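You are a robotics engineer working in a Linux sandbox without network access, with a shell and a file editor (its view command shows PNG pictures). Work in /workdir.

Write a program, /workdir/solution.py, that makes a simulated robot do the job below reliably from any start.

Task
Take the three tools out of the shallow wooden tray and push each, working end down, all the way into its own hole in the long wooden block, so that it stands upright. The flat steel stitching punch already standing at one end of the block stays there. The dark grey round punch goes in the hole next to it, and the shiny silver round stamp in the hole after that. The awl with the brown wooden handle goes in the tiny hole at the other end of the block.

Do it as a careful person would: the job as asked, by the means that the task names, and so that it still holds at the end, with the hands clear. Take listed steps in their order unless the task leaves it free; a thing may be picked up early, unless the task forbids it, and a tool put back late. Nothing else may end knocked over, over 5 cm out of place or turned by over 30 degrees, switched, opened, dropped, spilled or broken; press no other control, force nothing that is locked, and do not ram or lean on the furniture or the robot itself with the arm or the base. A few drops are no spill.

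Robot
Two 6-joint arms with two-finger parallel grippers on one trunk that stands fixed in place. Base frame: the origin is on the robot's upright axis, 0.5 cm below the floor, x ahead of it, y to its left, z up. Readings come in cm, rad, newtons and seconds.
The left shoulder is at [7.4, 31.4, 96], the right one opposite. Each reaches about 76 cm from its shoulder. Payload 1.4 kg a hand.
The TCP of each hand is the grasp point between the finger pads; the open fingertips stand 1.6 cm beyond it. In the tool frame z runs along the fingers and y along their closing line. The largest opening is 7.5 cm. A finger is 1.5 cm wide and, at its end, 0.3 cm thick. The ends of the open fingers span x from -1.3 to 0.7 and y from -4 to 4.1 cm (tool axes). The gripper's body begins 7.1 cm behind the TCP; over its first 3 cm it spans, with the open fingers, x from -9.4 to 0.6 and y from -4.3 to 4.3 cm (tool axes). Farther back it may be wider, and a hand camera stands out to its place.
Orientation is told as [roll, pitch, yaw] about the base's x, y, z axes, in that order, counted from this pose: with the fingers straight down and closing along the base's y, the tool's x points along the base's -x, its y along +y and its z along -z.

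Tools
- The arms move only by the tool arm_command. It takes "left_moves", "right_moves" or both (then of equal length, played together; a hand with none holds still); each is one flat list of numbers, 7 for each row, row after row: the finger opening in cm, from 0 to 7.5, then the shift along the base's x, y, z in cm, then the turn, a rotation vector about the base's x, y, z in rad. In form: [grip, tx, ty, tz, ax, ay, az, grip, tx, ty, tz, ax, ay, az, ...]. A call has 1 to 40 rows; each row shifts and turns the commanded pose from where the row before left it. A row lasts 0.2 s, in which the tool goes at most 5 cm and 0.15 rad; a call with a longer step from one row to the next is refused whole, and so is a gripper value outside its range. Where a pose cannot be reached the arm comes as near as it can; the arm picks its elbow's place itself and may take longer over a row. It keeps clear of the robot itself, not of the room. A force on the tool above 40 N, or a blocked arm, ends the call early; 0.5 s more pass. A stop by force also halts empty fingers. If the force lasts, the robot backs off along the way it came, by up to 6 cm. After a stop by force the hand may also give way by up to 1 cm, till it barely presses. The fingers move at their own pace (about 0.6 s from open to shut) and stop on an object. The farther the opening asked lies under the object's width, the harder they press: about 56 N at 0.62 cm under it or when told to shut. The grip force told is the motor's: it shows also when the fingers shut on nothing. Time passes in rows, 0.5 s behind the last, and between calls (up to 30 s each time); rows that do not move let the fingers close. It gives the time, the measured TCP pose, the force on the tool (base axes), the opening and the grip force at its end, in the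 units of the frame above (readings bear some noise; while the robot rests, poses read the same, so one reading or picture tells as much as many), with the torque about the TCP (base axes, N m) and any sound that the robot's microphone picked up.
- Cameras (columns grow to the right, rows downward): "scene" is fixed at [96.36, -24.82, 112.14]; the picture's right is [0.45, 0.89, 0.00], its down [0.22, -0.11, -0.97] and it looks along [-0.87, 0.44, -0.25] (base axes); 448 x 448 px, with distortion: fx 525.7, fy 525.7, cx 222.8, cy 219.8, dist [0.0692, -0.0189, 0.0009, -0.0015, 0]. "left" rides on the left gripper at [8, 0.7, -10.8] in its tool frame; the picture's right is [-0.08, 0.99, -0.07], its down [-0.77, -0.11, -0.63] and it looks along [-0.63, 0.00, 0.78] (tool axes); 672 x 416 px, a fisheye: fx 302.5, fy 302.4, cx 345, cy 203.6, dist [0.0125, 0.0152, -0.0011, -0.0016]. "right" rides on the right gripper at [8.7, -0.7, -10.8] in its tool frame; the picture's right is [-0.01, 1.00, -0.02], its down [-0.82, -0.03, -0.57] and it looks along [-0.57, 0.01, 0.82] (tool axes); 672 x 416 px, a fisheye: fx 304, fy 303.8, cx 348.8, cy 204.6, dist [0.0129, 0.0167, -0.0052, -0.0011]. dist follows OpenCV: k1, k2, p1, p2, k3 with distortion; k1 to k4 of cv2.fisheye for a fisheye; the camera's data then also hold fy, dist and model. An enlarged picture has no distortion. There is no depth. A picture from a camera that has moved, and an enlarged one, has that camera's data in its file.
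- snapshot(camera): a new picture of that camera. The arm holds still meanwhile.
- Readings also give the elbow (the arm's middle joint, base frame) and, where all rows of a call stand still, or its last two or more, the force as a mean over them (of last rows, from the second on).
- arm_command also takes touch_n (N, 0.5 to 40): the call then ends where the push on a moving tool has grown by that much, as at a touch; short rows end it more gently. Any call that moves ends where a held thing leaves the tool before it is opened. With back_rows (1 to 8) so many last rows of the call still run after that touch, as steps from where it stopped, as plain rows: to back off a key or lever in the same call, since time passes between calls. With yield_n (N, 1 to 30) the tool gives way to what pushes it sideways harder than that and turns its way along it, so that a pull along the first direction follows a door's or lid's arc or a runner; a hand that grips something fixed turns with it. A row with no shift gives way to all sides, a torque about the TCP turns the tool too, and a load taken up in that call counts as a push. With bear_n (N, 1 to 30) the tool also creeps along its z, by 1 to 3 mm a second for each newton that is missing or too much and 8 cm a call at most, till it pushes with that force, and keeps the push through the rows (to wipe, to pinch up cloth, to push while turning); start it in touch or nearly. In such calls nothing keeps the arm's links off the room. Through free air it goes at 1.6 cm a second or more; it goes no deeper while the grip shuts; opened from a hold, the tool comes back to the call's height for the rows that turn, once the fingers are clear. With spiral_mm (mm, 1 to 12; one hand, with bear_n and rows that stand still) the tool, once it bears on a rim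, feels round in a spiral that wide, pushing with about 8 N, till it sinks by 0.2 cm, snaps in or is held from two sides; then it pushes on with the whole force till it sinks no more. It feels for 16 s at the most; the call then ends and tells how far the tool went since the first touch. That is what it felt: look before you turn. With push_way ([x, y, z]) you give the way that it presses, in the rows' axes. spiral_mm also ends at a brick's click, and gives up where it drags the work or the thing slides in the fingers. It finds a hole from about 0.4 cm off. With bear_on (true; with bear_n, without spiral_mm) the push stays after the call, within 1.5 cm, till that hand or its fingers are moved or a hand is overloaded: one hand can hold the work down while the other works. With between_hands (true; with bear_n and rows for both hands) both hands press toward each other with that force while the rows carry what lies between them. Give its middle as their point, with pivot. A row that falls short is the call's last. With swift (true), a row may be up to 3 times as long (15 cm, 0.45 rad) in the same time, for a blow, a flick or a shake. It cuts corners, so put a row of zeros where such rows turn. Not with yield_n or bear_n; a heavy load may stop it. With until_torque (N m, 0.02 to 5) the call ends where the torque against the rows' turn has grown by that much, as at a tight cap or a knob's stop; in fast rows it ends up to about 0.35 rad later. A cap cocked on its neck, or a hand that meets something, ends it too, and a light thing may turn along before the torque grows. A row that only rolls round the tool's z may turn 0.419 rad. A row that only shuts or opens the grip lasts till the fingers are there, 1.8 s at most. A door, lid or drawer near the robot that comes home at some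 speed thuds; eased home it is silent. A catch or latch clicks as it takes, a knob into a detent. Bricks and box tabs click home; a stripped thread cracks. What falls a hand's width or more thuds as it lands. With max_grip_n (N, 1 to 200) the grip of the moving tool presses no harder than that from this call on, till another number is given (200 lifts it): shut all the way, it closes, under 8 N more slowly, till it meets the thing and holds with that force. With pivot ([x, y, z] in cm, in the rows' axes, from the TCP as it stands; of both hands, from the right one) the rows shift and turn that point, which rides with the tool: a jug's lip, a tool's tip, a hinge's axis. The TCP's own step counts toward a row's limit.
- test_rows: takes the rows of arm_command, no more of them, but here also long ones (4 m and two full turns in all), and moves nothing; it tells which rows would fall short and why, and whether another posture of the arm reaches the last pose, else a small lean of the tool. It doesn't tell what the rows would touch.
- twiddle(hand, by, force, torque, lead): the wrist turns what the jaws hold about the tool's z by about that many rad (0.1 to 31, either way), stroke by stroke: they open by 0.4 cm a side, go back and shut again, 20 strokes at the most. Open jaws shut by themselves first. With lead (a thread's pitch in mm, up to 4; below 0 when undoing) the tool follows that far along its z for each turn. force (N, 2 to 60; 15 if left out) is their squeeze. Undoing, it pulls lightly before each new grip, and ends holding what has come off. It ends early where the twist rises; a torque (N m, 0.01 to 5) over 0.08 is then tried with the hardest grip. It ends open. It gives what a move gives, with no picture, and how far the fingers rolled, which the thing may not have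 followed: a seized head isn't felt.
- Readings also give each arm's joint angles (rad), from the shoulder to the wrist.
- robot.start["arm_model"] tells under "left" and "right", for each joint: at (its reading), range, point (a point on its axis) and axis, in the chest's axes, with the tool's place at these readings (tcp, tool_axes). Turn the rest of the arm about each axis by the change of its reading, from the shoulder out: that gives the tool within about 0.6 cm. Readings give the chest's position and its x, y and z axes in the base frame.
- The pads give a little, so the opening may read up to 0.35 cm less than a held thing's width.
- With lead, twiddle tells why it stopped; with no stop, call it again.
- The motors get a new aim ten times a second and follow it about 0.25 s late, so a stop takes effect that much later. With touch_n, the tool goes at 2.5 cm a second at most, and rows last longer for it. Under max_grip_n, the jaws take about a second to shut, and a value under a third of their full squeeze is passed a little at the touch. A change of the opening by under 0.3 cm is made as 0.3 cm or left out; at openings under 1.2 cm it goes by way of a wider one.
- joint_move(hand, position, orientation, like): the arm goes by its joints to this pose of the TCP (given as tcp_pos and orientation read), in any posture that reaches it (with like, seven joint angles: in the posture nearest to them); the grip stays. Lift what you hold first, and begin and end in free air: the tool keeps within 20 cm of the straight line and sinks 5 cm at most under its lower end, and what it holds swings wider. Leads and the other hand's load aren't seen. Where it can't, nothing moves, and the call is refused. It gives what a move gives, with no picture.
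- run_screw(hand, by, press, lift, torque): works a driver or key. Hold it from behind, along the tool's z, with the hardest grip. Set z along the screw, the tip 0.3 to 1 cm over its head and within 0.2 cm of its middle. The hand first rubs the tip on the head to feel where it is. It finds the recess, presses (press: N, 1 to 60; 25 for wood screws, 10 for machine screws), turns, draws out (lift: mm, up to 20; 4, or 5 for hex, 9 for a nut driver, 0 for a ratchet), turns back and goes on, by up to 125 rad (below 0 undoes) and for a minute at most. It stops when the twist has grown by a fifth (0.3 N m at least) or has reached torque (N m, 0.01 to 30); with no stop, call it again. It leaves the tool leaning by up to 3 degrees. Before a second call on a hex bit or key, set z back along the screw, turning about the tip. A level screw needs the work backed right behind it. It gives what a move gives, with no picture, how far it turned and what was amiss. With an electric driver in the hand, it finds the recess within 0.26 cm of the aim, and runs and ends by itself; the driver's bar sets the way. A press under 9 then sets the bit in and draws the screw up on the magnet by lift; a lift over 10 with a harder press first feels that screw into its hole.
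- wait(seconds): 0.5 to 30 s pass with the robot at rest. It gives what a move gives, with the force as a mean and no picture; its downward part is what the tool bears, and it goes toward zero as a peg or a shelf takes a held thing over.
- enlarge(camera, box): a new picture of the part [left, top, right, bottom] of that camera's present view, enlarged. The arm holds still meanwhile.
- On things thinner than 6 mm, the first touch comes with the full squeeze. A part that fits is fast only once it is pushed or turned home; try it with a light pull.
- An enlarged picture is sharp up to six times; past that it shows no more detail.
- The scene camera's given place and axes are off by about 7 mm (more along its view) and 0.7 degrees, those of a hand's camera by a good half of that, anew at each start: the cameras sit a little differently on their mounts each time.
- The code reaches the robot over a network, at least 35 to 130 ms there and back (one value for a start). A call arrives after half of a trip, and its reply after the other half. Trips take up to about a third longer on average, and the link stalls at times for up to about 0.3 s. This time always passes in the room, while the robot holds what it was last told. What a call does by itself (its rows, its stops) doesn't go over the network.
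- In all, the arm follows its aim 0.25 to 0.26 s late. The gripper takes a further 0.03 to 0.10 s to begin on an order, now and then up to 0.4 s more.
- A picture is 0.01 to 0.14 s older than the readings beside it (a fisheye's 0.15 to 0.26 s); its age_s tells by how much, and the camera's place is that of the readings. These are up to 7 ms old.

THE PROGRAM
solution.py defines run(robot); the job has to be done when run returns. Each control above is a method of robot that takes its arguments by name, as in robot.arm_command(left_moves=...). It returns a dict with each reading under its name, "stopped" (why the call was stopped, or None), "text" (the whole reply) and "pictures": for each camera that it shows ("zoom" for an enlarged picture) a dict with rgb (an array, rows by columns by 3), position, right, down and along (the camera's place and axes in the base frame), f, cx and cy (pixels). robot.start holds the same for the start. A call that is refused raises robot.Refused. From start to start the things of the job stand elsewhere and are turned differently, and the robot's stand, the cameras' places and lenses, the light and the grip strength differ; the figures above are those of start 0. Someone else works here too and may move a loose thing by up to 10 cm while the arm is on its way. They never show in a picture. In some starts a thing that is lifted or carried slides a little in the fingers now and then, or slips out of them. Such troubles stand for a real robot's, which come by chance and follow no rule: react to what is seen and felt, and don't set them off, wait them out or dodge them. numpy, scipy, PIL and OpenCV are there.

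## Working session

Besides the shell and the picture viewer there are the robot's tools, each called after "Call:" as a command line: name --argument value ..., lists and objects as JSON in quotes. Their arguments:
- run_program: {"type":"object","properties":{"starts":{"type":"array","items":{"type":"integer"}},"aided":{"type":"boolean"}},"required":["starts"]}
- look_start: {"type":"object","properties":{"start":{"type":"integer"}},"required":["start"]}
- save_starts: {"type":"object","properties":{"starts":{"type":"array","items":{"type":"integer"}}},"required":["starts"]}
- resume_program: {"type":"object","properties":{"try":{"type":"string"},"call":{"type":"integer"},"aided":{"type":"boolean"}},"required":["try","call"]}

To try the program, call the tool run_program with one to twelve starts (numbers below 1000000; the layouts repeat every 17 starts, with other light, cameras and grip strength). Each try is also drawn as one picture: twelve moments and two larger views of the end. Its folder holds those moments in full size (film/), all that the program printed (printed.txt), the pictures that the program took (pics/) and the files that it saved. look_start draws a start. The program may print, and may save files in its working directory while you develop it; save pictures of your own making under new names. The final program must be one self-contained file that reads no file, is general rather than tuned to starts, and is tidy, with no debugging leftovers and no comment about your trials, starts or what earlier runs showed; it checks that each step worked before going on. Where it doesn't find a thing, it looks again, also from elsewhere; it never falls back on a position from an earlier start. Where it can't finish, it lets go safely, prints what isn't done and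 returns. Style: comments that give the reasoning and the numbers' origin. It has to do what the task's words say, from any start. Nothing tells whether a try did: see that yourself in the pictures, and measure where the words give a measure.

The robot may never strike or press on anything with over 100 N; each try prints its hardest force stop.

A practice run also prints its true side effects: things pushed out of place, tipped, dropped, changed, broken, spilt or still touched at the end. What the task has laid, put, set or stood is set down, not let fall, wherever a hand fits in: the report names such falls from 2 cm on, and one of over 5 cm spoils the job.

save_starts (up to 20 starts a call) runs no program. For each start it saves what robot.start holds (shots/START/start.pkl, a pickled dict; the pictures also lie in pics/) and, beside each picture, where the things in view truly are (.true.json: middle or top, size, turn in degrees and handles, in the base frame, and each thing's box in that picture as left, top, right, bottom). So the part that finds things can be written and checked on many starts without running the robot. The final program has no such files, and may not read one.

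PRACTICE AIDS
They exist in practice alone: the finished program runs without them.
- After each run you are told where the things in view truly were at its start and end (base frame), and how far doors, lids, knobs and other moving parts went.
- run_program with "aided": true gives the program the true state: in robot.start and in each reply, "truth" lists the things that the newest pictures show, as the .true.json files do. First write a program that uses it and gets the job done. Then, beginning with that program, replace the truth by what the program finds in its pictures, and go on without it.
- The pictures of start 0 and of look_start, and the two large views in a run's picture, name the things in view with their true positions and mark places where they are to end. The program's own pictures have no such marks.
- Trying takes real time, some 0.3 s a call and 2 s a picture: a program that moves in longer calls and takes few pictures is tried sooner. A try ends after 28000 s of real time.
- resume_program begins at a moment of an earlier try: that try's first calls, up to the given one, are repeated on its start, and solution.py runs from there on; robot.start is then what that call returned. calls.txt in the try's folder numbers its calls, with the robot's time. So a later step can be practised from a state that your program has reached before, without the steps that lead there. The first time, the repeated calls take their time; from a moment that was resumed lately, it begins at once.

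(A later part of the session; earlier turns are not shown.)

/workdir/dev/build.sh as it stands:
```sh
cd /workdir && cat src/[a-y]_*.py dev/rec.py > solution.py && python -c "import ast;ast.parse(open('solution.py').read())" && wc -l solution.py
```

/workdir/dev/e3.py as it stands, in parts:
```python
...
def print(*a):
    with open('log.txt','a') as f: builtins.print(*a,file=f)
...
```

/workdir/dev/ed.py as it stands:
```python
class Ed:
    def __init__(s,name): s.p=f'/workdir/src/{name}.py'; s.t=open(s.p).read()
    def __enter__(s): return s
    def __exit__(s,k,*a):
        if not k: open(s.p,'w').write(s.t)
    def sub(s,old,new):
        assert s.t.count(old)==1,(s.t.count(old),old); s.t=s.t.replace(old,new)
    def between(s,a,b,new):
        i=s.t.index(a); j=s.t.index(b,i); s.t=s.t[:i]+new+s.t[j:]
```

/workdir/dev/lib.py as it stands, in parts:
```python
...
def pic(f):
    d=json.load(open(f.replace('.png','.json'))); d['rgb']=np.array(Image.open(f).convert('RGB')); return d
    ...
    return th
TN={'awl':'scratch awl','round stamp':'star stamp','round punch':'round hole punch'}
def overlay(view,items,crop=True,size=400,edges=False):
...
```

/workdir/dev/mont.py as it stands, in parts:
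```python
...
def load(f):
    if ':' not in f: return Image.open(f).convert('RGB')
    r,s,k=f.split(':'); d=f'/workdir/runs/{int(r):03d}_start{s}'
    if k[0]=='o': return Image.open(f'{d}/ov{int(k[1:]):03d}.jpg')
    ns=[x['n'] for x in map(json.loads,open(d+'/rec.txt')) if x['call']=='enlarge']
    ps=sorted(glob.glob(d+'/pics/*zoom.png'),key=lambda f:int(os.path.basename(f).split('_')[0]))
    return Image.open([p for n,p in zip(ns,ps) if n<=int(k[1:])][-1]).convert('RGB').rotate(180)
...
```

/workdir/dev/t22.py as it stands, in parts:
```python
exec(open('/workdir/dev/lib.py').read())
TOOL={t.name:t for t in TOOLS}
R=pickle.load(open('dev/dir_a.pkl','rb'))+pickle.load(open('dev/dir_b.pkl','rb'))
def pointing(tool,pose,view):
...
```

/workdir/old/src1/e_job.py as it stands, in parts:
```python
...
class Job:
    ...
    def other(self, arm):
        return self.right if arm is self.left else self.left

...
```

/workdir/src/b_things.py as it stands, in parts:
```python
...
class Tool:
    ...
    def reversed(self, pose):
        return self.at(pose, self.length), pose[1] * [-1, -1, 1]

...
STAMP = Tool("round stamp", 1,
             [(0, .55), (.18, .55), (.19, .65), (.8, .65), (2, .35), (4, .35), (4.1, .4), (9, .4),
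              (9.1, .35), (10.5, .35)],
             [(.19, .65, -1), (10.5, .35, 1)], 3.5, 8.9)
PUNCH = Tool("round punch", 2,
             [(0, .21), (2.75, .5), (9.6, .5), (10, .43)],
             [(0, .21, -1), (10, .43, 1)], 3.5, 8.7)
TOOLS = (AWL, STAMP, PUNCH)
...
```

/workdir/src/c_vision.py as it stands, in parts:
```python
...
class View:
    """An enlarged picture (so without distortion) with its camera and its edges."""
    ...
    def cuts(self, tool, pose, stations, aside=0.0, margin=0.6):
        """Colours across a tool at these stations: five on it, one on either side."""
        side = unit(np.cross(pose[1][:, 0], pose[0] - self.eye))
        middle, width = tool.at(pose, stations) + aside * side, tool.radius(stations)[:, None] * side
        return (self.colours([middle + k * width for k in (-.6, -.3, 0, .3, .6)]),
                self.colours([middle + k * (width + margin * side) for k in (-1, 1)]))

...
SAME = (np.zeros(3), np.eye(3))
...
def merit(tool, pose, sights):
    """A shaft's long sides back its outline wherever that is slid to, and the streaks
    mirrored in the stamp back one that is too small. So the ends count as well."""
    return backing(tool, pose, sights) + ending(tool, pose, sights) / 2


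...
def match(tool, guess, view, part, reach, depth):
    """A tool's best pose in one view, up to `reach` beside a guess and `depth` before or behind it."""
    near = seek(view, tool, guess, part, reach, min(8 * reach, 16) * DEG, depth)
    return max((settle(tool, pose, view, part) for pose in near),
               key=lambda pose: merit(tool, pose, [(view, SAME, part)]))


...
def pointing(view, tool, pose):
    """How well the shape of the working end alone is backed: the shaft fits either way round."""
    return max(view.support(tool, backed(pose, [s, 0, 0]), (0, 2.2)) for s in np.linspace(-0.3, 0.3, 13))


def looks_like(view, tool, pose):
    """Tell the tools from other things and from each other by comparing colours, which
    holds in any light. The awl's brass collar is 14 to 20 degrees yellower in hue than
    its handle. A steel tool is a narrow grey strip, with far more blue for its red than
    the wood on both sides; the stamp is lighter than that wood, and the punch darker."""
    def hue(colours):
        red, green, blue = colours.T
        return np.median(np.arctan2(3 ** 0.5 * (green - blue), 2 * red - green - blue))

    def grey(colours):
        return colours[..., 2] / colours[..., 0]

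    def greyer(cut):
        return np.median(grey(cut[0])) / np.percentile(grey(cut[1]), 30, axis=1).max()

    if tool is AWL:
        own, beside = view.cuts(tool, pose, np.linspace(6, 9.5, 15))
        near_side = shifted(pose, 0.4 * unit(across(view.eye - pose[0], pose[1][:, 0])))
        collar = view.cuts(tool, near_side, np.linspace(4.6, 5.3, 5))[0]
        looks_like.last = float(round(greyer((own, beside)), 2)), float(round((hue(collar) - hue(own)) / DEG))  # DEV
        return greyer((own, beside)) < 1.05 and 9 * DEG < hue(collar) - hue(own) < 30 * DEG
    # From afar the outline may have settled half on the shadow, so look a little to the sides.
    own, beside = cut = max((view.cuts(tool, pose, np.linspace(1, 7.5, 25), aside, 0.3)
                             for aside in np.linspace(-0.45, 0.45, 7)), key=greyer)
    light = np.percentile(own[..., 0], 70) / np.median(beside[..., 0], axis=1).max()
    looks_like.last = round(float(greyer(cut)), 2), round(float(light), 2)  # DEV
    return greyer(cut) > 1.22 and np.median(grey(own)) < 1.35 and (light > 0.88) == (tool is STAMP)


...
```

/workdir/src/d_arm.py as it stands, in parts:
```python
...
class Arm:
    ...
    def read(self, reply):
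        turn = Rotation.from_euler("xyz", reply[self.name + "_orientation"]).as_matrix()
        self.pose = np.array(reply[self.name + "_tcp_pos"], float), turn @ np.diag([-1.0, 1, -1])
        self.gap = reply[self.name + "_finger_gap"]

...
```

```bash
cd /workdir && cat > dev/t23.py <<'E'
exec(open('/workdir/dev/lib.py').read())
TOOL={t.name:t for t in TOOLS}
R=pickle.load(open('dev/dir_a.pkl','rb'))+pickle.load(open('dev/dir_b.pkl','rb'))
nm=['round stamp','round punch'][int(sys.argv[1])]
F=[];o=[]
for d,ov,name,air,files,found in sorted(R,key=lambda r:r[:2]):
    if air or name!=nm: continue
    tool=TOOL[name]; other=PUNCH if tool is STAMP else STAMP; V=[]
    for f,e in files: v=View(pic(f)); v.eye=e; V.append(v)
    pose=max(found,key=first)[1]; rk=[]
    for v in V:
        p=match(tool,pose,v,None,1.2,0)
        own,beside=v.cuts(tool,p,np.linspace(1,7.5,25),0,0.3)
        ref=np.median(beside[...,0],axis=1).max(); refg=np.median(beside[...,1],axis=1).max()
        F.append([np.percentile(own[...,0],q)/ref for q in (30,50,70,85,95)]+[own[...,0].mean()/ref,own[...,1].mean()/refg,np.median(own[...,0].max(0))/ref])
        if d[:3]=='017':
            r=lambda t,q: merit(t,q,[(v,SAME,None)])+pointing(v,t,q)
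            rk.append([r(tool,p),max(r(other,match(other,g,v,None,1.2,1.2)) for g in (pose,other.reversed(pose)))])
    if rk: o.append(f'{d[-3:]}#{ov} {np.mean(rk,0)}')
print(nm); print(np.percentile(F,[0,3,50,97,100],axis=0)); print(*o)
E
python dev/t23.py 0 > dev/o0.txt & python dev/t23.py 1 > dev/o1.txt; wait; cat dev/o0.txt dev/o1.txt
```

```text
round stamp
[[0.64 0.78 0.85 0.97 1.09 0.81 0.92 0.98]
 [0.76 0.82 0.9  0.98 1.18 0.84 0.95 1.03]
 [0.93 1.07 1.22 1.4  1.7  1.07 1.29 1.48]
 [1.26 1.46 1.64 1.81 2.33 1.46 1.79 1.88]
 [1.34 1.54 1.81 1.91 2.65 1.52 1.92 2.17]]
109#21 [1.96 1.57] 109#23 [2.02 1.65] 110#31 [1.79 1.5 ] 110#33 [1.59 1.45] 110#37 [1.89 1.5 ] 110#39 [1.31 1.33] 110#44 [1.99 1.57] 110#46 [1.75 1.53] 111#21 [1.5  1.49] 111#23 [1.72 1.47] 111#26 [1.71 1.46] 111#28 [1.73 1.29] 112#25 [1.88 1.59] 112#27 [1.94 1.53] 115#21 [1.53 1.64] 115#23 [2.  1.6] 117#21 [1.71 1.68] 117#23 [1.86 1.74]
round punch
[[0.21 0.23 0.27 0.31 0.36 0.29 0.35 0.33]
 [0.24 0.26 0.3  0.4  0.49 0.31 0.37 0.42]
 [0.29 0.35 0.46 0.61 0.72 0.41 0.53 0.67]
 [0.4  0.45 0.56 0.71 0.87 0.51 0.67 0.78]
 [0.45 0.48 0.6  0.74 0.9  0.53 0.71 0.82]]
109#42 [1.86 1.38] 109#44 [2.17 1.52] 109#47 [1.73 1.39] 109#49 [2.17 1.47] 109#52 [2.24 1.46] 109#54 [2.21 1.57] 110#64 [2.07 1.51] 110#66 [1.96 1.18] 111#46 [1.84 1.3 ] 111#48 [2.02 1.47] 112#45 [2.09 1.22] 112#47 [2.02 1.54] 115#41 [1.96 1.38] 115#43 [1.97 1.47] 117#41 [2.1 1.5] 117#43 [2.15 1.56]
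```

```bash
cd /workdir && cat dev/t13.py dev/t15.py; ls -la dev/*.pkl
```

```text
# candidates of find_lying over recorded wide / near views -> dev/cands_<tag>.pkl
exec(open('/workdir/dev/lib.py').read())
out=[]
for d in sorted(sum([glob.glob(f'/workdir/runs/{r}') for r in sys.argv[2:]],[])):
    L=looks(d); used=set()
    for l in open(d+'/fits.txt'):
        f=json.loads(l); used|={f['look']-1}|({f['look']-2} if f['look']-1 in used else set())
    T=truth(int(d.split('start')[1])); bench=T['tool block']['centre'][2]-2
    n=0
    for i,r in enumerate(L):
        if i in used or i<2 or n>=int(os.environ.get("NMAX",45)): continue
        n+=1
        v=View(pic(r['file'])); sights=[(v,SAME,None)]
        for tool in TOOLS:
            z=bench+0.6+tool.radii.max()
            middle=np.r_[v.on_plane(np.array([v.size/2]),(np.array([0,0,z]),np.eye(3)))[0],z]
            dist=np.linalg.norm(middle-v.eye); wide=dist>28
            if dist>60: continue
            reach,cell=(np.array([15,14]),0.11) if wide else (6,0.08)
            chart=Chart(v,(middle,np.eye(3)),reach,7.5,cell,False)
            scores, poses = [], []
            for angle in np.linspace(0, 2 * np.pi, int(14 / cell), endpoint=False):
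                pose = middle - tool.length / 2 * heading(angle), frame(heading(angle), UP)
                score, shift = chart.peak(chart.scores(tool, pose)); scores.append(score); poses.append(shifted(pose, shift))
            peaks = np.flatnonzero((scores >= np.roll(scores, 1)) & (scores >= np.roll(scores, -1)))
            for j in sorted(peaks, key=lambda i: -scores[i])[:6]:
                if scores[j]<=0.25: continue
                pose=match(tool, poses[j], v, None, 0.8, 3); m=merit(tool,pose,sights)
                if m>0.6: out.append(dict(run=d[-3:],n=r['n'],file=r['file'],wide=wide,tool=tool.name,pose=pose,merit=m,end=ending(tool,pose,sights),off=np.linalg.norm(tool.middle(pose)[:2]-T[TN[tool.name]]['centre'][:2]),dz=tool.middle(pose)[2]-z))
pickle.dump(out,open(f'/workdir/dev/cands_{sys.argv[1]}.pkl','wb')); print(len(out))
# show candidates by condition
exec(open('/workdir/dev/lib.py').read())
C=pickle.load(open('/workdir/dev/cands.pkl','rb')); TOOL={t.name:t for t in TOOLS}
ims=[]
for cond in sys.argv[2:]:
    S=sorted([c for c in C if eval(cond,{},c)],key=lambda c:-c['merit']); seen={}
    print(len(S)); k=0
    for c in S:
        if seen.get(c['run'],0)>=2 or c['file'] in seen: continue
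        seen[c['run']]=seen.get(c['run'],0)+1; seen[c['file']]=1
        v=View(pic(c['file']))
        ims.append(label(overlay(v,[(TOOL[c['tool']],c['pose'],None)],size=250),f"{c['run']} {c['n']} m{c['merit']:.2f} b{c['blue']:.2f} l{c['light']:.2f} e{c['end']:.1f}"))
        k+=1
        if k==int(sys.argv[1]): break
sheet(ims,5)
-rw-r--r-- 1 agent agent  220563 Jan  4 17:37 dev/c1.pkl
-rw-r--r-- 1 agent agent  228695 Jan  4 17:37 dev/c2.pkl
-rw-r--r-- 1 agent agent 1911335 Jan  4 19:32 dev/cands.pkl
-rw-r--r-- 1 agent agent  498087 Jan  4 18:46 dev/cands_a.pkl
-rw-r--r-- 1 agent agent  455928 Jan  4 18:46 dev/cands_b.pkl
-rw-r--r-- 1 agent agent  215051 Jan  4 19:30 dev/cands_c.pkl
-rw-r--r-- 1 agent agent  252995 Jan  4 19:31 dev/cands_d.pkl
-rw-r--r-- 1 agent agent   53013 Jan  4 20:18 dev/dir_a.pkl
-rw-r--r-- 1 agent agent   43413 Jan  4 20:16 dev/dir_b.pkl
```

```bash
cd /workdir && cat > dev/t24.py <<'E'
exec(open('/workdir/dev/lib.py').read())
TOOL={t.name:t for t in TOOLS}
def grey(c): return c[...,2]/c[...,0]
def greyer(cut): return np.median(grey(cut[0])) / np.percentile(grey(cut[1]), 30, axis=1).max()
def feats(v,tool,pose):
    st=np.linspace(1,7.5,25)
    own,beside=cut=max((v.cuts(tool,pose,st,a,0.3) for a in np.linspace(-.45,.45,7)),key=greyer)
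    wide=v.cuts(tool,pose,st,0,1.0)[1]
    r1=np.median(beside[...,0],axis=1).max(); r2=max(r1,np.median(wide[...,0],axis=1).max()); r3=np.median(wide[...,0],axis=1).max()
    return [greyer(cut)]+[np.percentile(own[...,0],q)/r for r in (r1,r2,r3) for q in (50,70,85)]
F={}
C=pickle.load(open('dev/cands.pkl','rb')); best={}
for c in C:
    if c['tool']!='awl' and c['off']<2 and c['merit']>0.75 and abs(c['dz'])<3:
        k=c['file'],c['tool']
        if k not in best or c['merit']>best[k]['merit']: best[k]=c
for c in best.values():
    f=feats(View(pic(c['file'])),TOOL[c['tool']],c['pose'])
    if f[0]>1.22: F.setdefault((c['tool'],'wide' if c['wide'] else 'near'),[]).append(f)
R=pickle.load(open('dev/dir_a.pkl','rb'))+pickle.load(open('dev/dir_b.pkl','rb'))
for d,ov,name,air,files,found in R:
    if air or (d[:3],ov)==('016',69): continue
    for f,e in files:
        v=View(pic(f)); v.eye=e; tool=TOOL[name]
        F.setdefault((name,'meas'),[]).append(feats(v,tool,match(tool,max(found,key=first)[1],v,None,1.2,0)))
for k in sorted(F): print(k,len(F[k])); print(np.percentile(F[k],[0,5,50] if 'stamp' in k[0] else [50,95,100],axis=0))
E
python dev/t24.py
```

```text
('round punch', 'meas') 88
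[[1.83 0.4  0.51 0.65 0.37 0.48 0.61 0.37 0.48 0.61]
 [2.14 0.53 0.76 0.94 0.52 0.74 0.92 0.52 0.74 0.92]
 [2.3  0.56 0.84 0.95 0.54 0.8  0.95 0.54 0.8  0.96]]
('round punch', 'near') 37
[[1.93 0.43 0.5  0.65 0.39 0.45 0.61 0.39 0.45 0.61]
 [2.12 0.53 0.74 0.87 0.51 0.72 0.84 0.51 0.72 0.84]
 [2.27 0.62 0.81 0.9  0.61 0.78 0.88 0.61 0.78 0.88]]
('round punch', 'wide') 67
[[1.85 0.45 0.59 0.74 0.4  0.55 0.67 0.4  0.55 0.67]
 [2.24 0.59 0.8  0.98 0.56 0.69 0.84 0.56 0.69 0.84]
 [2.35 1.26 1.43 1.6  1.11 1.26 1.41 1.11 1.26 1.41]]
('round stamp', 'meas') 84
[[1.26 0.84 0.9  0.98 0.83 0.9  0.97 0.83 0.9  0.97]
 [1.33 0.86 0.95 1.03 0.85 0.94 1.01 0.85 0.94 1.01]
 [1.64 1.07 1.22 1.39 1.   1.14 1.31 1.   1.14 1.31]]
('round stamp', 'near') 53
[[1.31 0.88 1.05 1.14 0.82 0.98 1.08 0.82 0.98 1.08]
 [1.41 0.93 1.05 1.19 0.87 0.99 1.13 0.87 0.99 1.13]
 [1.6  1.06 1.24 1.41 0.97 1.16 1.3  0.98 1.16 1.3 ]]
('round stamp', 'wide') 60
[[1.36 0.92 1.02 1.2  0.86 0.98 1.11 0.86 0.98 1.11]
 [1.39 0.97 1.07 1.29 0.91 1.02 1.2  0.91 1.02 1.2 ]
 [1.65 1.15 1.29 1.53 1.01 1.17 1.35 1.01 1.17 1.35]]
```

```bash
cd /workdir && python - <<'E'
exec(open('dev/ed.py').read())
with Ed('c_vision') as e:
    e.sub("light = np.percentile(own[..., 0], 70) /","light = np.median(own[..., 0]) /")
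    e.sub("(light > 0.88)","(light > 0.72)")
    e.sub("the wood on both sides; the stamp is lighter than that wood, and the punch darker.","the wood on both sides; the stamp is as light as that wood, the punch half as light.")
t=open('dev/st.py').read()
t=t.replace("""o.append('M'+'/'.join(re.findall(r'([1-9]?\\.\\d+)',l.split(']')[0])))""","""k=l.split(']')[0].count(',')+1; o.append(f'M{max(n[:k]):.2f}'.replace('0.','.')+(f'{n[2]-n[3]:+.1f}'.replace('0.','.') if k>1 else ''))""")
open('dev/st.py','w').write(t)
E
sh dev/build.sh; cp -r src old/src5
```

```text
1587 solution.py
```

Call:
run_program --starts '[204,205,206,207,208,209,210,211]'

```text
start 204: the program ran to its end; ended at 490 s after 204 calls; force stops 0; side effects: none; picture: runs/018_start204/film.png
truly, at the start (base frame, cm): round hole punch middle [40.2, 27.8, 81.5], turned -96.0 degrees; round hole punch hole top [46.7, 1.3, 81.3], turned -91.0 degrees; star stamp middle [39.7, 22.1, 81.5], turned -96.0 degrees; star stamp hole top [46.6, -3.5, 81.3], turned -91.0 degrees; scratch awl middle [39.9, 19.5, 82.2], turned 128.0 degrees; awl hole top [46.5, -8.3, 81.3], turned -91.0 degrees; stitching punch middle [46.8, 6.1, 86.8], turned -99.0 degrees; finished work tray middle [40.5, 22.8, 81.7], turned -96.0 degrees; tool block middle [46.6, -1.1, 82.5], turned -91.0 degrees; leather offcut middle [57.4, 22.8, 80.6], turned 19.0 degrees; clamp jaw middle [61.8, 16.1, 89.1], slid to 0.0 (shut 0.0, open 0.8); clamp screw middle [62.7, 8.4, 89.0], turned to 0.0 degrees (shut 0.0, open 720.0); opened needle packet middle [62.6, 0.6, 80.6], its own corners [[58.5, 3.2, 80.5], [60.3, -3.7, 80.5], [66.7, -2.1, 80.5], [64.9, 4.9, 80.5]], 100% lying open; punching pad middle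 [64.7, 44.1, 83.6], turned -86.0 degrees; leather offcut middle [67.9, 27.9, 80.6], turned -14.0 degrees; granite slab middle [64.7, 44.1, 81.9], turned -83.0 degrees
truly, at the end (base frame, cm): round hole punch middle [46.8, 1.3, 86.3], turned 31.0 degrees; round hole punch hole top [46.7, 1.3, 81.3], turned -91.0 degrees; star stamp middle [46.7, -3.6, 86.5], turned 30.0 degrees; star stamp hole top [46.6, -3.5, 81.3], turned -91.0 degrees; scratch awl middle [46.1, -7.9, 87.0], turned 89.0 degrees; awl hole top [46.5, -8.3, 81.3], turned -91.0 degrees; stitching punch middle [46.8, 6.1, 86.8], turned -99.0 degrees; finished work tray middle [40.6, 23.1, 81.7], turned -96.0 degrees; leather offcut middle [57.4, 22.8, 80.6], turned 19.0 degrees; clamp jaw middle [61.8, 16.1, 89.1], slid to 0.0 (shut 0.0, open 0.8); punching pad middle [64.7, 44.1, 83.6], turned -86.0 degrees; granite slab middle [64.7, 44.1, 81.9], turned -83.0 degrees; thread burner middle [65.4, -45.8, 81.3], turned -72.0 degrees; spare harness needle middle [60.2, -17.6, 80.5], turned -63.0 degrees; waxed thread middle [68.3, -34.2, 80.7]; clamp screw middle [62.7, 8.4, 89.0], turned to 0.0 degrees (shut 0.0, open 720.0)
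truly, parts that move: clamp jaw slides from 0 (shut) to 8 (open) mm: 0 at the start, 0 to 0 on the way, 0 at the end; clamp screw turns from 0 (shut) to 720 (open) degrees: 0 at the start, 0 to 0 on the way, 0 at the end; thread burner button slides from 0 (shut) to 2 (open) mm: -0 at the start, -0 to -0 on the way, -0 at the end; car key fob unlock button slides from 0 (shut) to 1 (open) mm: -0 at the start, -0 to -0 on the way, -0 at the end; red key loop rivet slides from 0 (shut) to 2 (open) mm: 0 at the start, 0 to 0 on the way, 0 at the end
the round punch has slipped out of the fingers

start 205: the program ran to its end; ended at 404 s after 170 calls; force stops 0; side effects: none; picture: runs/018_start205/film.png
truly, at the start (base frame, cm): round hole punch middle [43.2, 27.2, 80.4], turned -96.0 degrees; round hole punch hole top [47.8, -5.3, 80.0], turned -94.0 degrees; star stamp middle [42.5, 20.8, 80.4], turned -96.0 degrees; star stamp hole top [47.5, -10.1, 80.0], turned -94.0 degrees; scratch awl middle [43.5, 16.5, 81.1], turned 6.0 degrees; awl hole top [47.1, -14.8, 80.0], turned -94.0 degrees; stitching punch middle [48.2, -0.5, 85.5], turned -98.0 degrees; tool block middle [47.7, -7.7, 81.2], turned -94.0 degrees; spare harness needle middle [56.0, -11.8, 79.3], turned -111.0 degrees; broken needle point middle [57.1, -4.4, 79.3], turned -88.0 degrees; finished work tray middle [43.5, 20.6, 80.6], turned -96.0 degrees; clamp screw middle [63.8, 9.1, 87.8], turned to 0.0 degrees (shut 0.0, open 720.0); opened needle packet middle [63.2, 1.4, 79.3], its own corners [[59.2, 4.3, 79.3], [60.6, -2.8, 79.3], [67.1, -1.6, 79.3], [65.7, 5.5, 79.3]], 100% lying open; clamp jaw middle [63.4, 16.9, 87.9], slid to 0.0 (shut 0.0, open 0.8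); bone folder middle [67.5, -6.1, 79.6], turned -21.0 degrees
truly, at the end (base frame, cm): round hole punch middle [48.0, -5.2, 85.0], turned 26.0 degrees; round hole punch hole top [47.9, -5.3, 80.0], turned -94.0 degrees; star stamp middle [47.4, -10.1, 85.3], turned 26.0 degrees; star stamp hole top [47.5, -10.1, 80.0], turned -94.0 degrees; scratch awl middle [47.3, -15.3, 85.8], turned 100.0 degrees; awl hole top [47.1, -14.8, 80.0], turned -94.0 degrees; stitching punch middle [48.2, -0.5, 85.5], turned -98.0 degrees; finished work tray middle [43.5, 20.6, 80.6], turned -96.0 degrees; waxed thread middle [62.2, -30.0, 79.5]; thread burner middle [63.3, -42.5, 80.1], turned -105.0 degrees; tool block middle [47.7, -7.7, 81.2], turned -94.0 degrees; clamp jaw middle [63.4, 16.9, 87.9], slid to 0.0 (shut 0.0, open 0.8); punching pad middle [65.8, 45.1, 82.7], turned -87.0 degrees; spare harness needle middle [56.0, -11.8, 79.3], turned -111.0 degrees; granite slab middle [65.8, 45.1, 80.8], turned -84.0 degrees; spare harness needle middle [60.7, -15.8, 79.3], turned -116.0 degrees
truly, parts that move: clamp screw turns from 0 (shut) to 720 (open) degrees: 0 at the start, 0 to 0 on the way, 0 at the end; clamp jaw slides from 0 (shut) to 8 (open) mm: 0 at the start, 0 to 0 on the way, 0 at the end; thread burner button slides from 0 (shut) to 2 (open) mm: -0 at the start, -0 to -0 on the way, -0 at the end; car key fob unlock button slides from 0 (shut) to 1 (open) mm: -0 at the start, -0 to -0 on the way, -0 at the end; car key fob lock button slides from 0 (shut) to 1 (open) mm: -0 at the start, -0 to -0 on the way, -0 at the end

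start 206: the program ran to its end; ended at 441 s after 185 calls; force stops 0; side effects: none; picture: runs/018_start206/film.png
truly, at the start (base frame, cm): round hole punch middle [42.2, 10.5, 82.0], turned -77.0 degrees; round hole punch hole top [49.2, -21.6, 81.7], turned -105.0 degrees; star stamp middle [43.5, 4.5, 82.0], turned -77.0 degrees; star stamp hole top [48.0, -26.2, 81.7], turned -105.0 degrees; scratch awl middle [45.3, 1.0, 82.7], turned -179.0 degrees; awl hole top [46.7, -30.9, 81.7], turned -105.0 degrees; stitching punch middle [50.5, -17.0, 87.2], turned -115.0 degrees; tool block middle [48.6, -23.9, 82.9], turned -105.0 degrees; spare harness needle middle [57.2, -16.4, 80.9], turned -95.0 degrees; spare harness needle middle [59.1, -15.9, 80.9], turned -115.0 degrees; finished work tray middle [44.7, 4.6, 82.2], turned -77.0 degrees; broken needle point middle [60.9, -12.1, 80.9], turned -105.0 degrees; waxed thread middle [64.6, -28.0, 81.1]; spare harness needle middle [64.0, -12.8, 80.9], turned -64.0 degrees; punching pad middle [66.4, 43.7, 84.5], turned -91.0 degrees; car key fob unlock button middle [67.2, -21.7, 82.5], slid to -0.0 (shut 0.0, open 0.1)
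truly, at the end (base frame, cm): round hole punch middle [49.4, -21.5, 86.7], turned 15.0 degrees; round hole punch hole top [49.2, -21.6, 81.7], turned -105.0 degrees; star stamp middle [48.1, -26.1, 86.9], turned 159.0 degrees; star stamp hole top [48.0, -26.2, 81.7], turned -105.0 degrees; scratch awl middle [47.0, -30.9, 87.4], turned 115.0 degrees; awl hole top [46.7, -30.9, 81.7], turned -105.0 degrees; stitching punch middle [50.5, -17.0, 87.2], turned -115.0 degrees; tool block middle [48.6, -23.9, 82.9], turned -105.0 degrees; spare harness needle middle [57.2, -16.4, 80.9], turned -95.0 degrees; clamp jaw middle [64.4, 16.5, 89.5], slid to 0.0 (shut 0.0, open 0.8); waxed thread middle [64.6, -28.0, 81.1]; thread burner middle [62.8, -52.3, 81.7], turned -101.0 degrees; thread burner button middle [62.6, -53.6, 82.6], slid to -0.0 (shut 0.0, open 0.2); finished work tray middle [44.7, 4.5, 82.2], turned -77.0 degrees; punching pad middle [66.4, 43.7, 84.5], turned -91.0 degrees; spare harness needle middle [59.1, -15.9, 80.9], turned -115.0 degrees
truly, parts that move: car key fob unlock button slides from 0 (shut) to 1 (open) mm: -0 at the start, -0 to -0 on the way, -0 at the end; clamp jaw slides from 0 (shut) to 8 (open) mm: 0 at the start, 0 to 0 on the way, 0 at the end; thread burner button slides from 0 (shut) to 2 (open) mm: -0 at the start, -0 to -0 on the way, -0 at the end; car key fob lock button slides from 0 (shut) to 1 (open) mm: -0 at the start, -0 to -0 on the way, -0 at the end; clamp screw turns from 0 (shut) to 720 (open) degrees: 0 at the start, 0 to 0 on the way, 0 at the end

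start 207: the program ran to its end; ended at 501 s after 201 calls; force stops 0; side effects: none; picture: runs/018_start207/film.png
truly, at the start (base frame, cm): round hole punch middle [52.1, 5.9, 81.2], turned -110.0 degrees; round hole punch hole top [52.4, -23.6, 80.8], turned -73.0 degrees; star stamp middle [49.9, 0.1, 81.2], turned -110.0 degrees; star stamp hole top [53.8, -28.2, 80.8], turned -73.0 degrees; scratch awl middle [49.4, -3.8, 81.9], turned 93.0 degrees; awl hole top [55.2, -32.8, 80.8], turned -73.0 degrees; stitching punch middle [51.0, -19.0, 86.3], turned 107.0 degrees; tool block middle [53.1, -25.9, 82.0], turned -73.0 degrees; finished work tray middle [51.0, -0.4, 81.3], turned -110.0 degrees; waxed thread middle [64.8, -40.1, 80.2]; opened needle packet middle [68.1, -9.3, 80.1], its own corners [[64.4, -6.2, 80.1], [65.3, -13.3, 80.1], [71.8, -12.5, 80.1], [70.9, -5.3, 80.1]], 100% lying open; clamp screw middle [69.2, -1.6, 88.6], turned to 0.0 degrees (shut 0.0, open 720.0); bone folder middle [72.0, -17.1, 80.4], turned -25.0 degrees
truly, at the end (base frame, cm): round hole punch middle [52.6, -23.7, 85.9], turned -154.0 degrees; round hole punch hole top [52.5, -23.6, 80.8], turned -73.0 degrees; star stamp middle [54.0, -28.2, 86.1], turned -77.0 degrees; star stamp hole top [53.9, -28.2, 80.8], turned -73.0 degrees; scratch awl middle [55.5, -32.9, 86.6], turned 94.0 degrees; awl hole top [55.3, -32.8, 80.8], turned -73.0 degrees; stitching punch middle [51.1, -19.0, 86.3], turned 107.0 degrees; tool block middle [53.2, -25.9, 82.0], turned -73.0 degrees; spare harness needle middle [61.1, -19.9, 80.1], turned -38.0 degrees; waxed thread middle [64.8, -40.1, 80.2]; thread burner middle [60.5, -58.3, 80.9], turned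 -24.0 degrees; punching pad middle [71.7, 32.3, 83.7], turned -94.0 degrees; thread burner button middle [61.7, -58.8, 81.8], slid to -0.0 (shut 0.0, open 0.2); spare harness needle middle [67.7, -25.2, 80.1], turned -115.0 degrees; granite slab middle [71.7, 32.3, 81.7], turned -91.0 degrees; car key fob unlock button middle [70.8, -32.0, 81.6], slid to -0.0 (shut 0.0, open 0.1)
truly, parts that move: clamp screw turns from 0 (shut) to 720 (open) degrees: 0 at the start, 0 to 0 on the way, 0 at the end; thread burner button slides from 0 (shut) to 2 (open) mm: -0 at the start, -0 to -0 on the way, -0 at the end; car key fob unlock button slides from 0 (shut) to 1 (open) mm: -0 at the start, -0 to -0 on the way, -0 at the end; clamp jaw slides from 0 (shut) to 8 (open) mm: 0 at the start, 0 to 0 on the way, 0 at the end; car key fob lock button slides from 0 (shut) to 1 (open) mm: -0 at the start, -0 to -0 on the way, -0 at the end
the round stamp has slipped out of the fingers

start 208: the program ran to its end; ended at 428 s after 180 calls; force stops 0; side effects: none; picture: runs/018_start208/film.png
truly, at the start (base frame, cm): round hole punch middle [44.3, 30.4, 80.6], turned -74.0 degrees; round hole punch hole top [51.5, 0.9, 80.3], turned -83.0 degrees; star stamp middle [45.9, 24.3, 80.6], turned -74.0 degrees; star stamp hole top [52.0, -3.9, 80.3], turned -83.0 degrees; scratch awl middle [48.1, 20.8, 81.3], turned 107.0 degrees; awl hole top [52.6, -8.7, 80.3], turned -83.0 degrees; stitching punch middle [50.9, 5.6, 85.8], turned 101.0 degrees; tool block middle [51.7, -1.5, 81.5], turned -83.0 degrees; finished work tray middle [47.0, 24.5, 80.8], turned -74.0 degrees; spare harness needle middle [60.4, -16.4, 79.5], turned -77.0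 degrees; spare harness needle middle [61.7, -13.8, 79.5], turned -60.0 degrees; spare harness needle middle [62.9, -14.7, 79.5], turned -60.0 degrees; clamp screw middle [68.3, 8.2, 88.0], turned to 0.0 degrees (shut 0.0, open 720.0)
truly, at the end (base frame, cm): round hole punch middle [51.6, 0.8, 85.3], turned 9.0 degrees; round hole punch hole top [51.5, 0.9, 80.3], turned -83.0 degrees; star stamp middle [52.2, -3.8, 85.5], turned -132.0 degrees; star stamp hole top [52.0, -3.9, 80.3], turned -83.0 degrees; scratch awl middle [52.2, -9.1, 86.0], turned 98.0 degrees; awl hole top [52.6, -8.7, 80.3], turned -83.0 degrees; stitching punch middle [50.9, 5.6, 85.8], turned 101.0 degrees; finished work tray middle [47.0, 24.5, 80.8], turned -74.0 degrees; spare harness needle middle [60.4, -16.4, 79.5], turned -77.0 degrees; spare harness needle middle [61.7, -13.8, 79.5], turned -60.0 degrees; clamp jaw middle [67.5, 16.0, 88.1], slid to 0.0 (shut 0.0, open 0.8); punching pad middle [69.0, 45.1, 82.7], turned -82.0 degrees; spare harness needle middle [62.9, -14.7, 79.5], turned -60.0 degrees; thread burner middle [69.8, -46.0, 80.3], turned -73.0 degrees; waxed thread middle [69.9, -28.8, 79.5]; granite slab middle [69.0, 45.1, 80.9], turned -79.0 degrees
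truly, parts that move: clamp screw turns from 0 (shut) to 720 (open) degrees: 0 at the start, 0 to 0 on the way, 0 at the end; clamp jaw slides from 0 (shut) to 8 (open) mm: 0 at the start, 0 to 0 on the way, 0 at the end; car key fob unlock button slides from 0 (shut) to 1 (open) mm: -0 at the start, -0 to -0 on the way, -0 at the end; car key fob lock button slides from 0 (shut) to 1 (open) mm: -0 at the start, -0 to -0 on the way, -0 at the end

start 209: the program ran to its end; ended at 509 s after 215 calls; force stops 0; side effects: none; picture: runs/018_start209/film.png
truly, at the start (base frame, cm): round hole punch middle [41.4, 19.2, 81.2], turned -71.0 degrees; round hole punch hole top [50.0, -9.3, 80.8], turned -87.0 degrees; star stamp middle [43.3, 13.4, 81.2], turned -71.0 degrees; star stamp hole top [50.3, -14.1, 80.8], turned -87.0 degrees; scratch awl middle [45.4, 10.1, 81.9], turned 131.0 degrees; awl hole top [50.5, -18.9, 80.8], turned -87.0 degrees; stitching punch middle [49.8, -4.5, 86.4], turned -78.0 degrees; tool block middle [50.2, -11.7, 82.1], turned -87.0 degrees; broken needle point middle [57.5, -4.6, 80.1], turned -76.0 degrees; finished work tray middle [44.5, 13.7, 81.3], turned -71.0 degrees; spare harness needle middle [61.1, -6.8, 80.1], turned -80.0 degrees; spare harness needle middle [64.8, -12.5, 80.1], turned -95.0 degrees; spare harness needle middle [65.4, -14.5, 80.1], turned -126.0 degrees; leather offcut middle [62.4, 30.0, 80.2], turned 50.0 degrees; punching pad middle [67.9, 47.6, 83.3], turned -86.0 degrees
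truly, at the end (base frame, cm): round hole punch middle [50.2, -9.2, 85.9], turned 28.0 degrees; round hole punch hole top [50.1, -9.3, 80.8], turned -87.0 degrees; star stamp middle [50.4, -14.1, 86.1], turned 44.0 degrees; star stamp hole top [50.3, -14.1, 80.8], turned -87.0 degrees; scratch awl middle [50.8, -18.9, 86.6], turned 94.0 degrees; awl hole top [50.6, -18.9, 80.8], turned -87.0 degrees; stitching punch middle [49.8, -4.5, 86.4], turned -78.0 degrees; finished work tray middle [44.5, 13.7, 81.3], turned -71.0 degrees; tool block middle [50.2, -11.7, 82.1], turned -87.0 degrees; thread burner middle [61.8, -42.2, 80.9], turned -87.0 degrees; leather offcut middle [62.4, 30.0, 80.2], turned 50.0 degrees; clamp jaw middle [64.7, 19.7, 88.7], slid to 0.0 (shut 0.0, open 0.8); punching pad middle [67.9, 47.6, 83.3], turned -86.0 degrees; waxed thread middle [67.8, -26.3, 80.1]; clamp screw middle [65.5, 11.9, 88.6], turned to 0.0 degrees (shut 0.0, open 720.0); granite slab middle [67.9, 47.6, 81.5], turned -83.0 degrees
truly, parts that move: clamp jaw slides from 0 (shut) to 8 (open) mm: 0 at the start, 0 to 0 on the way, 0 at the end; clamp screw turns from 0 (shut) to 720 (open) degrees: 0 at the start, 0 to 0 on the way, 0 at the end; thread burner button slides from 0 (shut) to 2 (open) mm: -0 at the start, -0 to -0 on the way, -0 at the end; car key fob unlock button slides from 0 (shut) to 1 (open) mm: -0 at the start, -0 to -0 on the way, -0 at the end; car key fob lock button slides from 0 (shut) to 1 (open) mm: -0 at the start, -0 to -0 on the way, -0 at the end
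the round stamp has slipped out of the fingers
the round stamp is no longer where it was seen

start 210: the program ran to its end; ended at 418 s after 178 calls; force stops 0; side effects: none; picture: runs/018_start210/film.png
truly, at the start (base frame, cm): round hole punch middle [46.2, 29.6, 81.7], turned -80.0 degrees; round hole punch hole top [49.6, -1.2, 81.4], turned -69.0 degrees; star stamp middle [47.2, 23.5, 81.7], turned -80.0 degrees; star stamp hole top [51.3, -5.7, 81.4], turned -69.0 degrees; scratch awl middle [48.8, 20.1, 82.4], turned 178.0 degrees; awl hole top [53.0, -10.2, 81.4], turned -69.0 degrees; stitching punch middle [47.9, 3.2, 86.9], turned 117.0 degrees; tool block middle [50.4, -3.5, 82.6], turned -69.0 degrees; broken needle point middle [60.9, -10.2, 80.6], turned -99.0 degrees; finished work tray middle [48.4, 23.6, 81.9], turned -80.0 degrees; clamp screw middle [67.0, 3.2, 89.1], turned to 0.0 degrees (shut 0.0, open 720.0); opened needle packet middle [66.1, -4.5, 80.7], its own corners [[62.3, -1.4, 80.6], [63.4, -8.6, 80.6], [70.0, -7.5, 80.6], [68.8, -0.4, 80.6]], 100% lying open
truly, at the end (base frame, cm): round hole punch middle [49.7, -1.2, 86.4], turned 51.0 degrees; round hole punch hole top [49.6, -1.2, 81.4], turned -69.0 degrees; star stamp middle [51.4, -5.7, 86.6], turned 50.0 degrees; star stamp hole top [51.3, -5.7, 81.4], turned -69.0 degrees; scratch awl middle [52.7, -10.7, 87.1], turned 169.0 degrees; awl hole top [53.0, -10.2, 81.4], turned -69.0 degrees; stitching punch middle [47.9, 3.3, 86.9], turned 117.0 degrees; finished work tray middle [48.4, 23.5, 81.9], turned -80.0 degrees; waxed thread middle [63.8, -36.8, 80.7]; leather offcut middle [63.0, 21.4, 80.7], turned 16.0 degrees; thread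 burner middle [64.6, -51.0, 81.4], turned -77.0 degrees; spare harness needle middle [63.5, -21.0, 80.6], turned -91.0 degrees; punching pad middle [71.0, 38.1, 83.9], turned -95.0 degrees; spare harness needle middle [65.3, -19.9, 80.6], turned -54.0 degrees; tool block middle [50.4, -3.5, 82.6], turned -69.0 degrees; granite slab middle [71.0, 38.1, 82.0], turned -92.0 degrees
truly, parts that move: clamp screw turns from 0 (shut) to 720 (open) degrees: 0 at the start, 0 to 0 on the way, 0 at the end; thread burner button slides from 0 (shut) to 2 (open) mm: -0 at the start, -0 to -0 on the way, -0 at the end; clamp jaw slides from 0 (shut) to 8 (open) mm: 0 at the start, 0 to 0 on the way, 0 at the end

start 211: the program ran to its end; ended at 432 s after 188 calls; force stops 0; side effects: none; picture: runs/018_start211/film.png
truly, at the start (base frame, cm): round hole punch middle [41.1, 15.2, 80.9], turned -92.0 degrees; round hole punch hole top [41.4, -15.1, 80.6], turned -99.0 degrees; star stamp middle [40.8, 9.0, 80.9], turned -92.0 degrees; star stamp hole top [40.6, -19.9, 80.6], turned -99.0 degrees; scratch awl middle [41.7, 5.4, 81.6], turned 166.0 degrees; awl hole top [39.9, -24.6, 80.6], turned -99.0 degrees; stitching punch middle [42.1, -10.4, 86.1], turned 71.0 degrees; tool block middle [41.0, -17.5, 81.8], turned -99.0 degrees; spare harness needle middle [51.7, -20.9, 79.9], turned -87.0 degrees; finished work tray middle [42.0, 8.9, 81.1], turned -92.0 degrees; opened needle packet middle [61.4, -8.9, 79.9], its own corners [[58.0, -5.4, 79.8], [58.2, -12.6, 79.8], [64.8, -12.4, 79.8], [64.6, -5.2, 79.8]], 100% lying open; clamp screw middle [63.2, -1.3, 88.3], turned to 0.0 degrees (shut 0.0, open 720.0); bone folder middle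 [64.6, -17.0, 80.1], turned -30.0 degrees; waxed thread middle [55.3, -40.8, 79.9]; leather key fob holder middle [63.8, -31.7, 81.0], turned -153.0 degrees; clamp jaw middle [63.9, 6.4, 88.5], slid to 0.0 (shut 0.0, open 0.8)
truly, at the end (base frame, cm): round hole punch middle [41.5, -15.2, 85.6], turned 1.0 degrees; round hole punch hole top [41.4, -15.1, 80.6], turned -99.0 degrees; star stamp middle [40.8, -19.8, 85.9], turned 0.0 degrees; star stamp hole top [40.6, -19.9, 80.6], turned -99.0 degrees; scratch awl middle [40.2, -24.7, 86.4], turned 96.0 degrees; awl hole top [39.9, -24.6, 80.6], turned -99.0 degrees; stitching punch middle [42.1, -10.4, 86.1], turned 71.0 degrees; tool block middle [41.0, -17.5, 81.8], turned -99.0 degrees; spare harness needle middle [51.7, -26.7, 79.9], turned -51.0 degrees; waxed thread middle [55.3, -40.8, 79.9]; spare harness needle middle [51.7, -20.9, 79.9], turned -87.0 degrees; finished work tray middle [42.0, 8.9, 81.1], turned -92.0 degrees; broken needle point middle [56.1, -20.5, 79.9], turned -105.0 degrees; car key fob unlock button middle [62.1, -31.8, 81.4], slid to -0.0 (shut 0.0, open 0.1); thread burner middle [59.2, -51.9, 80.7], turned -29.0 degrees; spare harness needle middle [58.7, -24.3, 79.9], turned -62.0 degrees
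truly, parts that move: clamp screw turns from 0 (shut) to 720 (open) degrees: 0 at the start, 0 to 0 on the way, 0 at the end; clamp jaw slides from 0 (shut) to 8 (open) mm: 0 at the start, 0 to 0 on the way, 0 at the end; pliers handle turns from 11 (shut) to 0 (open) degrees: 11 at the start, 11 to 11 on the way, 11 at the end; car key fob unlock button slides from 0 (shut) to 1 (open) mm: -0 at the start, -0 to -0 on the way, -0 at the end; car key fob lock button slides from 0 (shut) to 1 (open) mm: -0 at the start, -0 to -0 on the way, -0 at the end; red key loop rivet slides from 0 (shut) to 2 (open) mm: -0 at the start, -0 to -0 on the way, -0 at the end; red key loop ring turns from -140 (shut) to 140 (open) degrees: -0 at the start, -0 to -0 on the way, -0 at the end
```

```bash
cd /workdir; python dev/st.py 018
```

```text
018_start204 cal ['0.63', '0.84'] ["END 490.1 ['awl', 'round stamp', 'round punch']"]
    awl   M.90+1.1 M.87 G.80 d0.0 L1.26 M.99+.9 G1.06 R2.74 hihiP | S0.65 B0.96 z-3.1 lean8
    stamp M1.01+.4 M1.14 G1.20 d-0.3 L0.66 M.80+.3 G.70 R0.62 hhiP | S0.73 B0.79 z-3.2 lean1
    punch M1.16+.8 M1.16 G1.12 d-0.5 L0.90 {slip} <<141 punch slipped out of fingers>> M1.15+.9 M1.16 G1.13 d-0.4 L0.92 M.91+.6 G.99 R0.92 hhiP I.74 I.74 I.98 | S0.88 B0.83 z-3.2 lean1
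018_start205 cal ['0.75', '0.79'] ["END 404.0 ['awl', 'round stamp', 'round punch']"]
    awl   M1.06+1.2 M.95 G.99 d-0.2 L1.17 M.74+.6 G.94 R2.68 hhiP | S0.68 B0.98 z-3.1 lean1
    stamp M1.08+.7 M1.21 G1.24 d-0.5 L0.66 M.79+.6 G.92 R0.69 hhP | S0.50 B0.89 z-3.2 lean0
    punch M1.11+.6 M1.23 G1.11 d-0.1 L0.92 M.98+.9 G.93 R0.92 hiP I.70 I.82 I.97 | S0.91 B0.83 z-3.2 lean0
018_start206 cal ['0.84', '0.83'] ["END 440.6 ['awl', 'round stamp', 'round punch']"]
    awl   M.96+1.3 M1.12 G1.08 d-0.4 {slip} L0.00 G1.03 d-0.4 L1.15 M.80+1.0 G.91 R2.70 hhhiP | S0.62 B0.98 z-3.3 lean2
    stamp M1.05+.6 M1.15 G1.20 d-0.5 L0.66 M.95+.8 G.97 R0.67 hhiP | S0.70 B0.87 z-3.2 lean1
    punch M1.15+.6 M1.23 G1.18 d-0.4 L0.90 M1.05+1.0 G.83 R0.91 hhiP I.74 I.82 I.92 | S0.89 B0.84 z-3.2 lean1
018_start207 cal ['0.85', '0.87'] ["END 500.8 ['awl', 'round stamp', 'round punch']"]
    awl   M.87+1.0 M1.05 G.95 d-0.3 L1.17 M.87+.8 G.84 R2.73 hiP | S0.66 B0.97 z-3.2 lean1
    stamp M1.12+.6 M1.04 G.97 d-0.6 L0.64 {slip} <<84 stamp slipped out of fingers>> M1.08+.8 M.99 G.93 d-0.3 L0.64 M1.09+.5 G1.04 R0.70 hhiP | S0.83 B0.87 z-3.2 lean0
    punch M1.16+.9 M1.23 G1.21 d-0.3 L0.90 M1.17+1.1 G1.15 R0.92 hhiP I.67 I.80 I.98 | S0.84 B0.85 z-3.2 lean1
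018_start208 cal ['0.81', '0.88'] ["END 427.8 ['awl', 'round stamp', 'round punch']"]
    awl   M.97+1.2 M1.11 G1.01 d-0.1 L1.22 M1.16+.9 G1.12 R2.74 hhiP | S0.65 B0.98 z-3.1 lean9
    stamp M.99+.5 M1.14 G1.19 d-0.4 L0.67 M1.03+.8 G.91 R0.67 hhiP | S0.76 B0.85 z-3.2 lean1
    punch M1.18+.8 M1.27 G1.19 d-0.3 L0.92 M1.27+1.1 G1.23 R0.92 hhhiP I.63 I.88 I.98 | S0.88 B0.83 z-3.2 lean1
018_start209 cal ['0.75', '0.81'] ["END 508.9 ['awl', 'round stamp', 'round punch']"]
    awl   M.82+1.0 M.93 G.80 d-0.3 L1.19 M1.03+.9 G.93 R2.73 hhhhiP | S0.66 B0.98 z-3.2 lean2
    stamp M1.02+.3 M1.19 G1.24 d-0.4 L0.67 {slip} <<87 stamp slipped out of fingers>> M1.00+.3 M1.15 G.24 <<103 stamp no longer seen>> M.95+.3 M1.02 G1.08 d-0.5 L0.64 M1.01+.7 G1.11 R0.67 hiP | S0.73 B0.87 z-3.2 lean0
    punch M1.13-.4 M1.28 G1.23 d-0.3 L0.93 M.98+.8 G.78 R0.90 hhiP I.80 I.85 I.99 | S0.90 B0.85 z-3.2 lean0
018_start210 cal ['0.77', '0.74'] ["END 418.0 ['awl', 'round stamp', 'round punch']"]
    awl   M.97+1.2 M.97 G.94 d-0.2 L1.09 M.69+.9 G.66 R2.70 hiP | S0.62 B0.96 z-3.2 lean8
    stamp M1.06+.6 M1.16 G1.22 d-0.3 L0.65 M.75+.7 G.71 R0.70 hhhhiP | S0.80 B0.81 z-3.2 lean1
    punch M1.09+.7 M1.22 G1.18 d-0.5 L0.91 M.99+1.0 G.85 R0.91 hiP I.67 I.80 I.97 | S0.89 B0.85 z-3.2 lean1
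018_start211 cal ['0.85', '0.74'] ["END 432.0 ['awl', 'round stamp', 'round punch']"]
    awl   M.95+1.2 M1.08 G1.12 d-0.2 L1.20 M.79+.9 G.93 R2.68 hhhhhhiP | S0.66 B0.97 z-3.3 lean3
    stamp M1.07+.5 M1.12 G1.21 d-0.4 L0.66 M.92+.6 G1.01 R0.66 hhiP | S0.72 B0.87 z-3.2 lean0
    punch M1.05+.5 M1.17 G1.14 d-0.4 L0.92 M1.01+.9 G1.02 R0.94 hhiP I.79 I.83 I.85 | S0.90 B0.84 z-3.2 lean1
```

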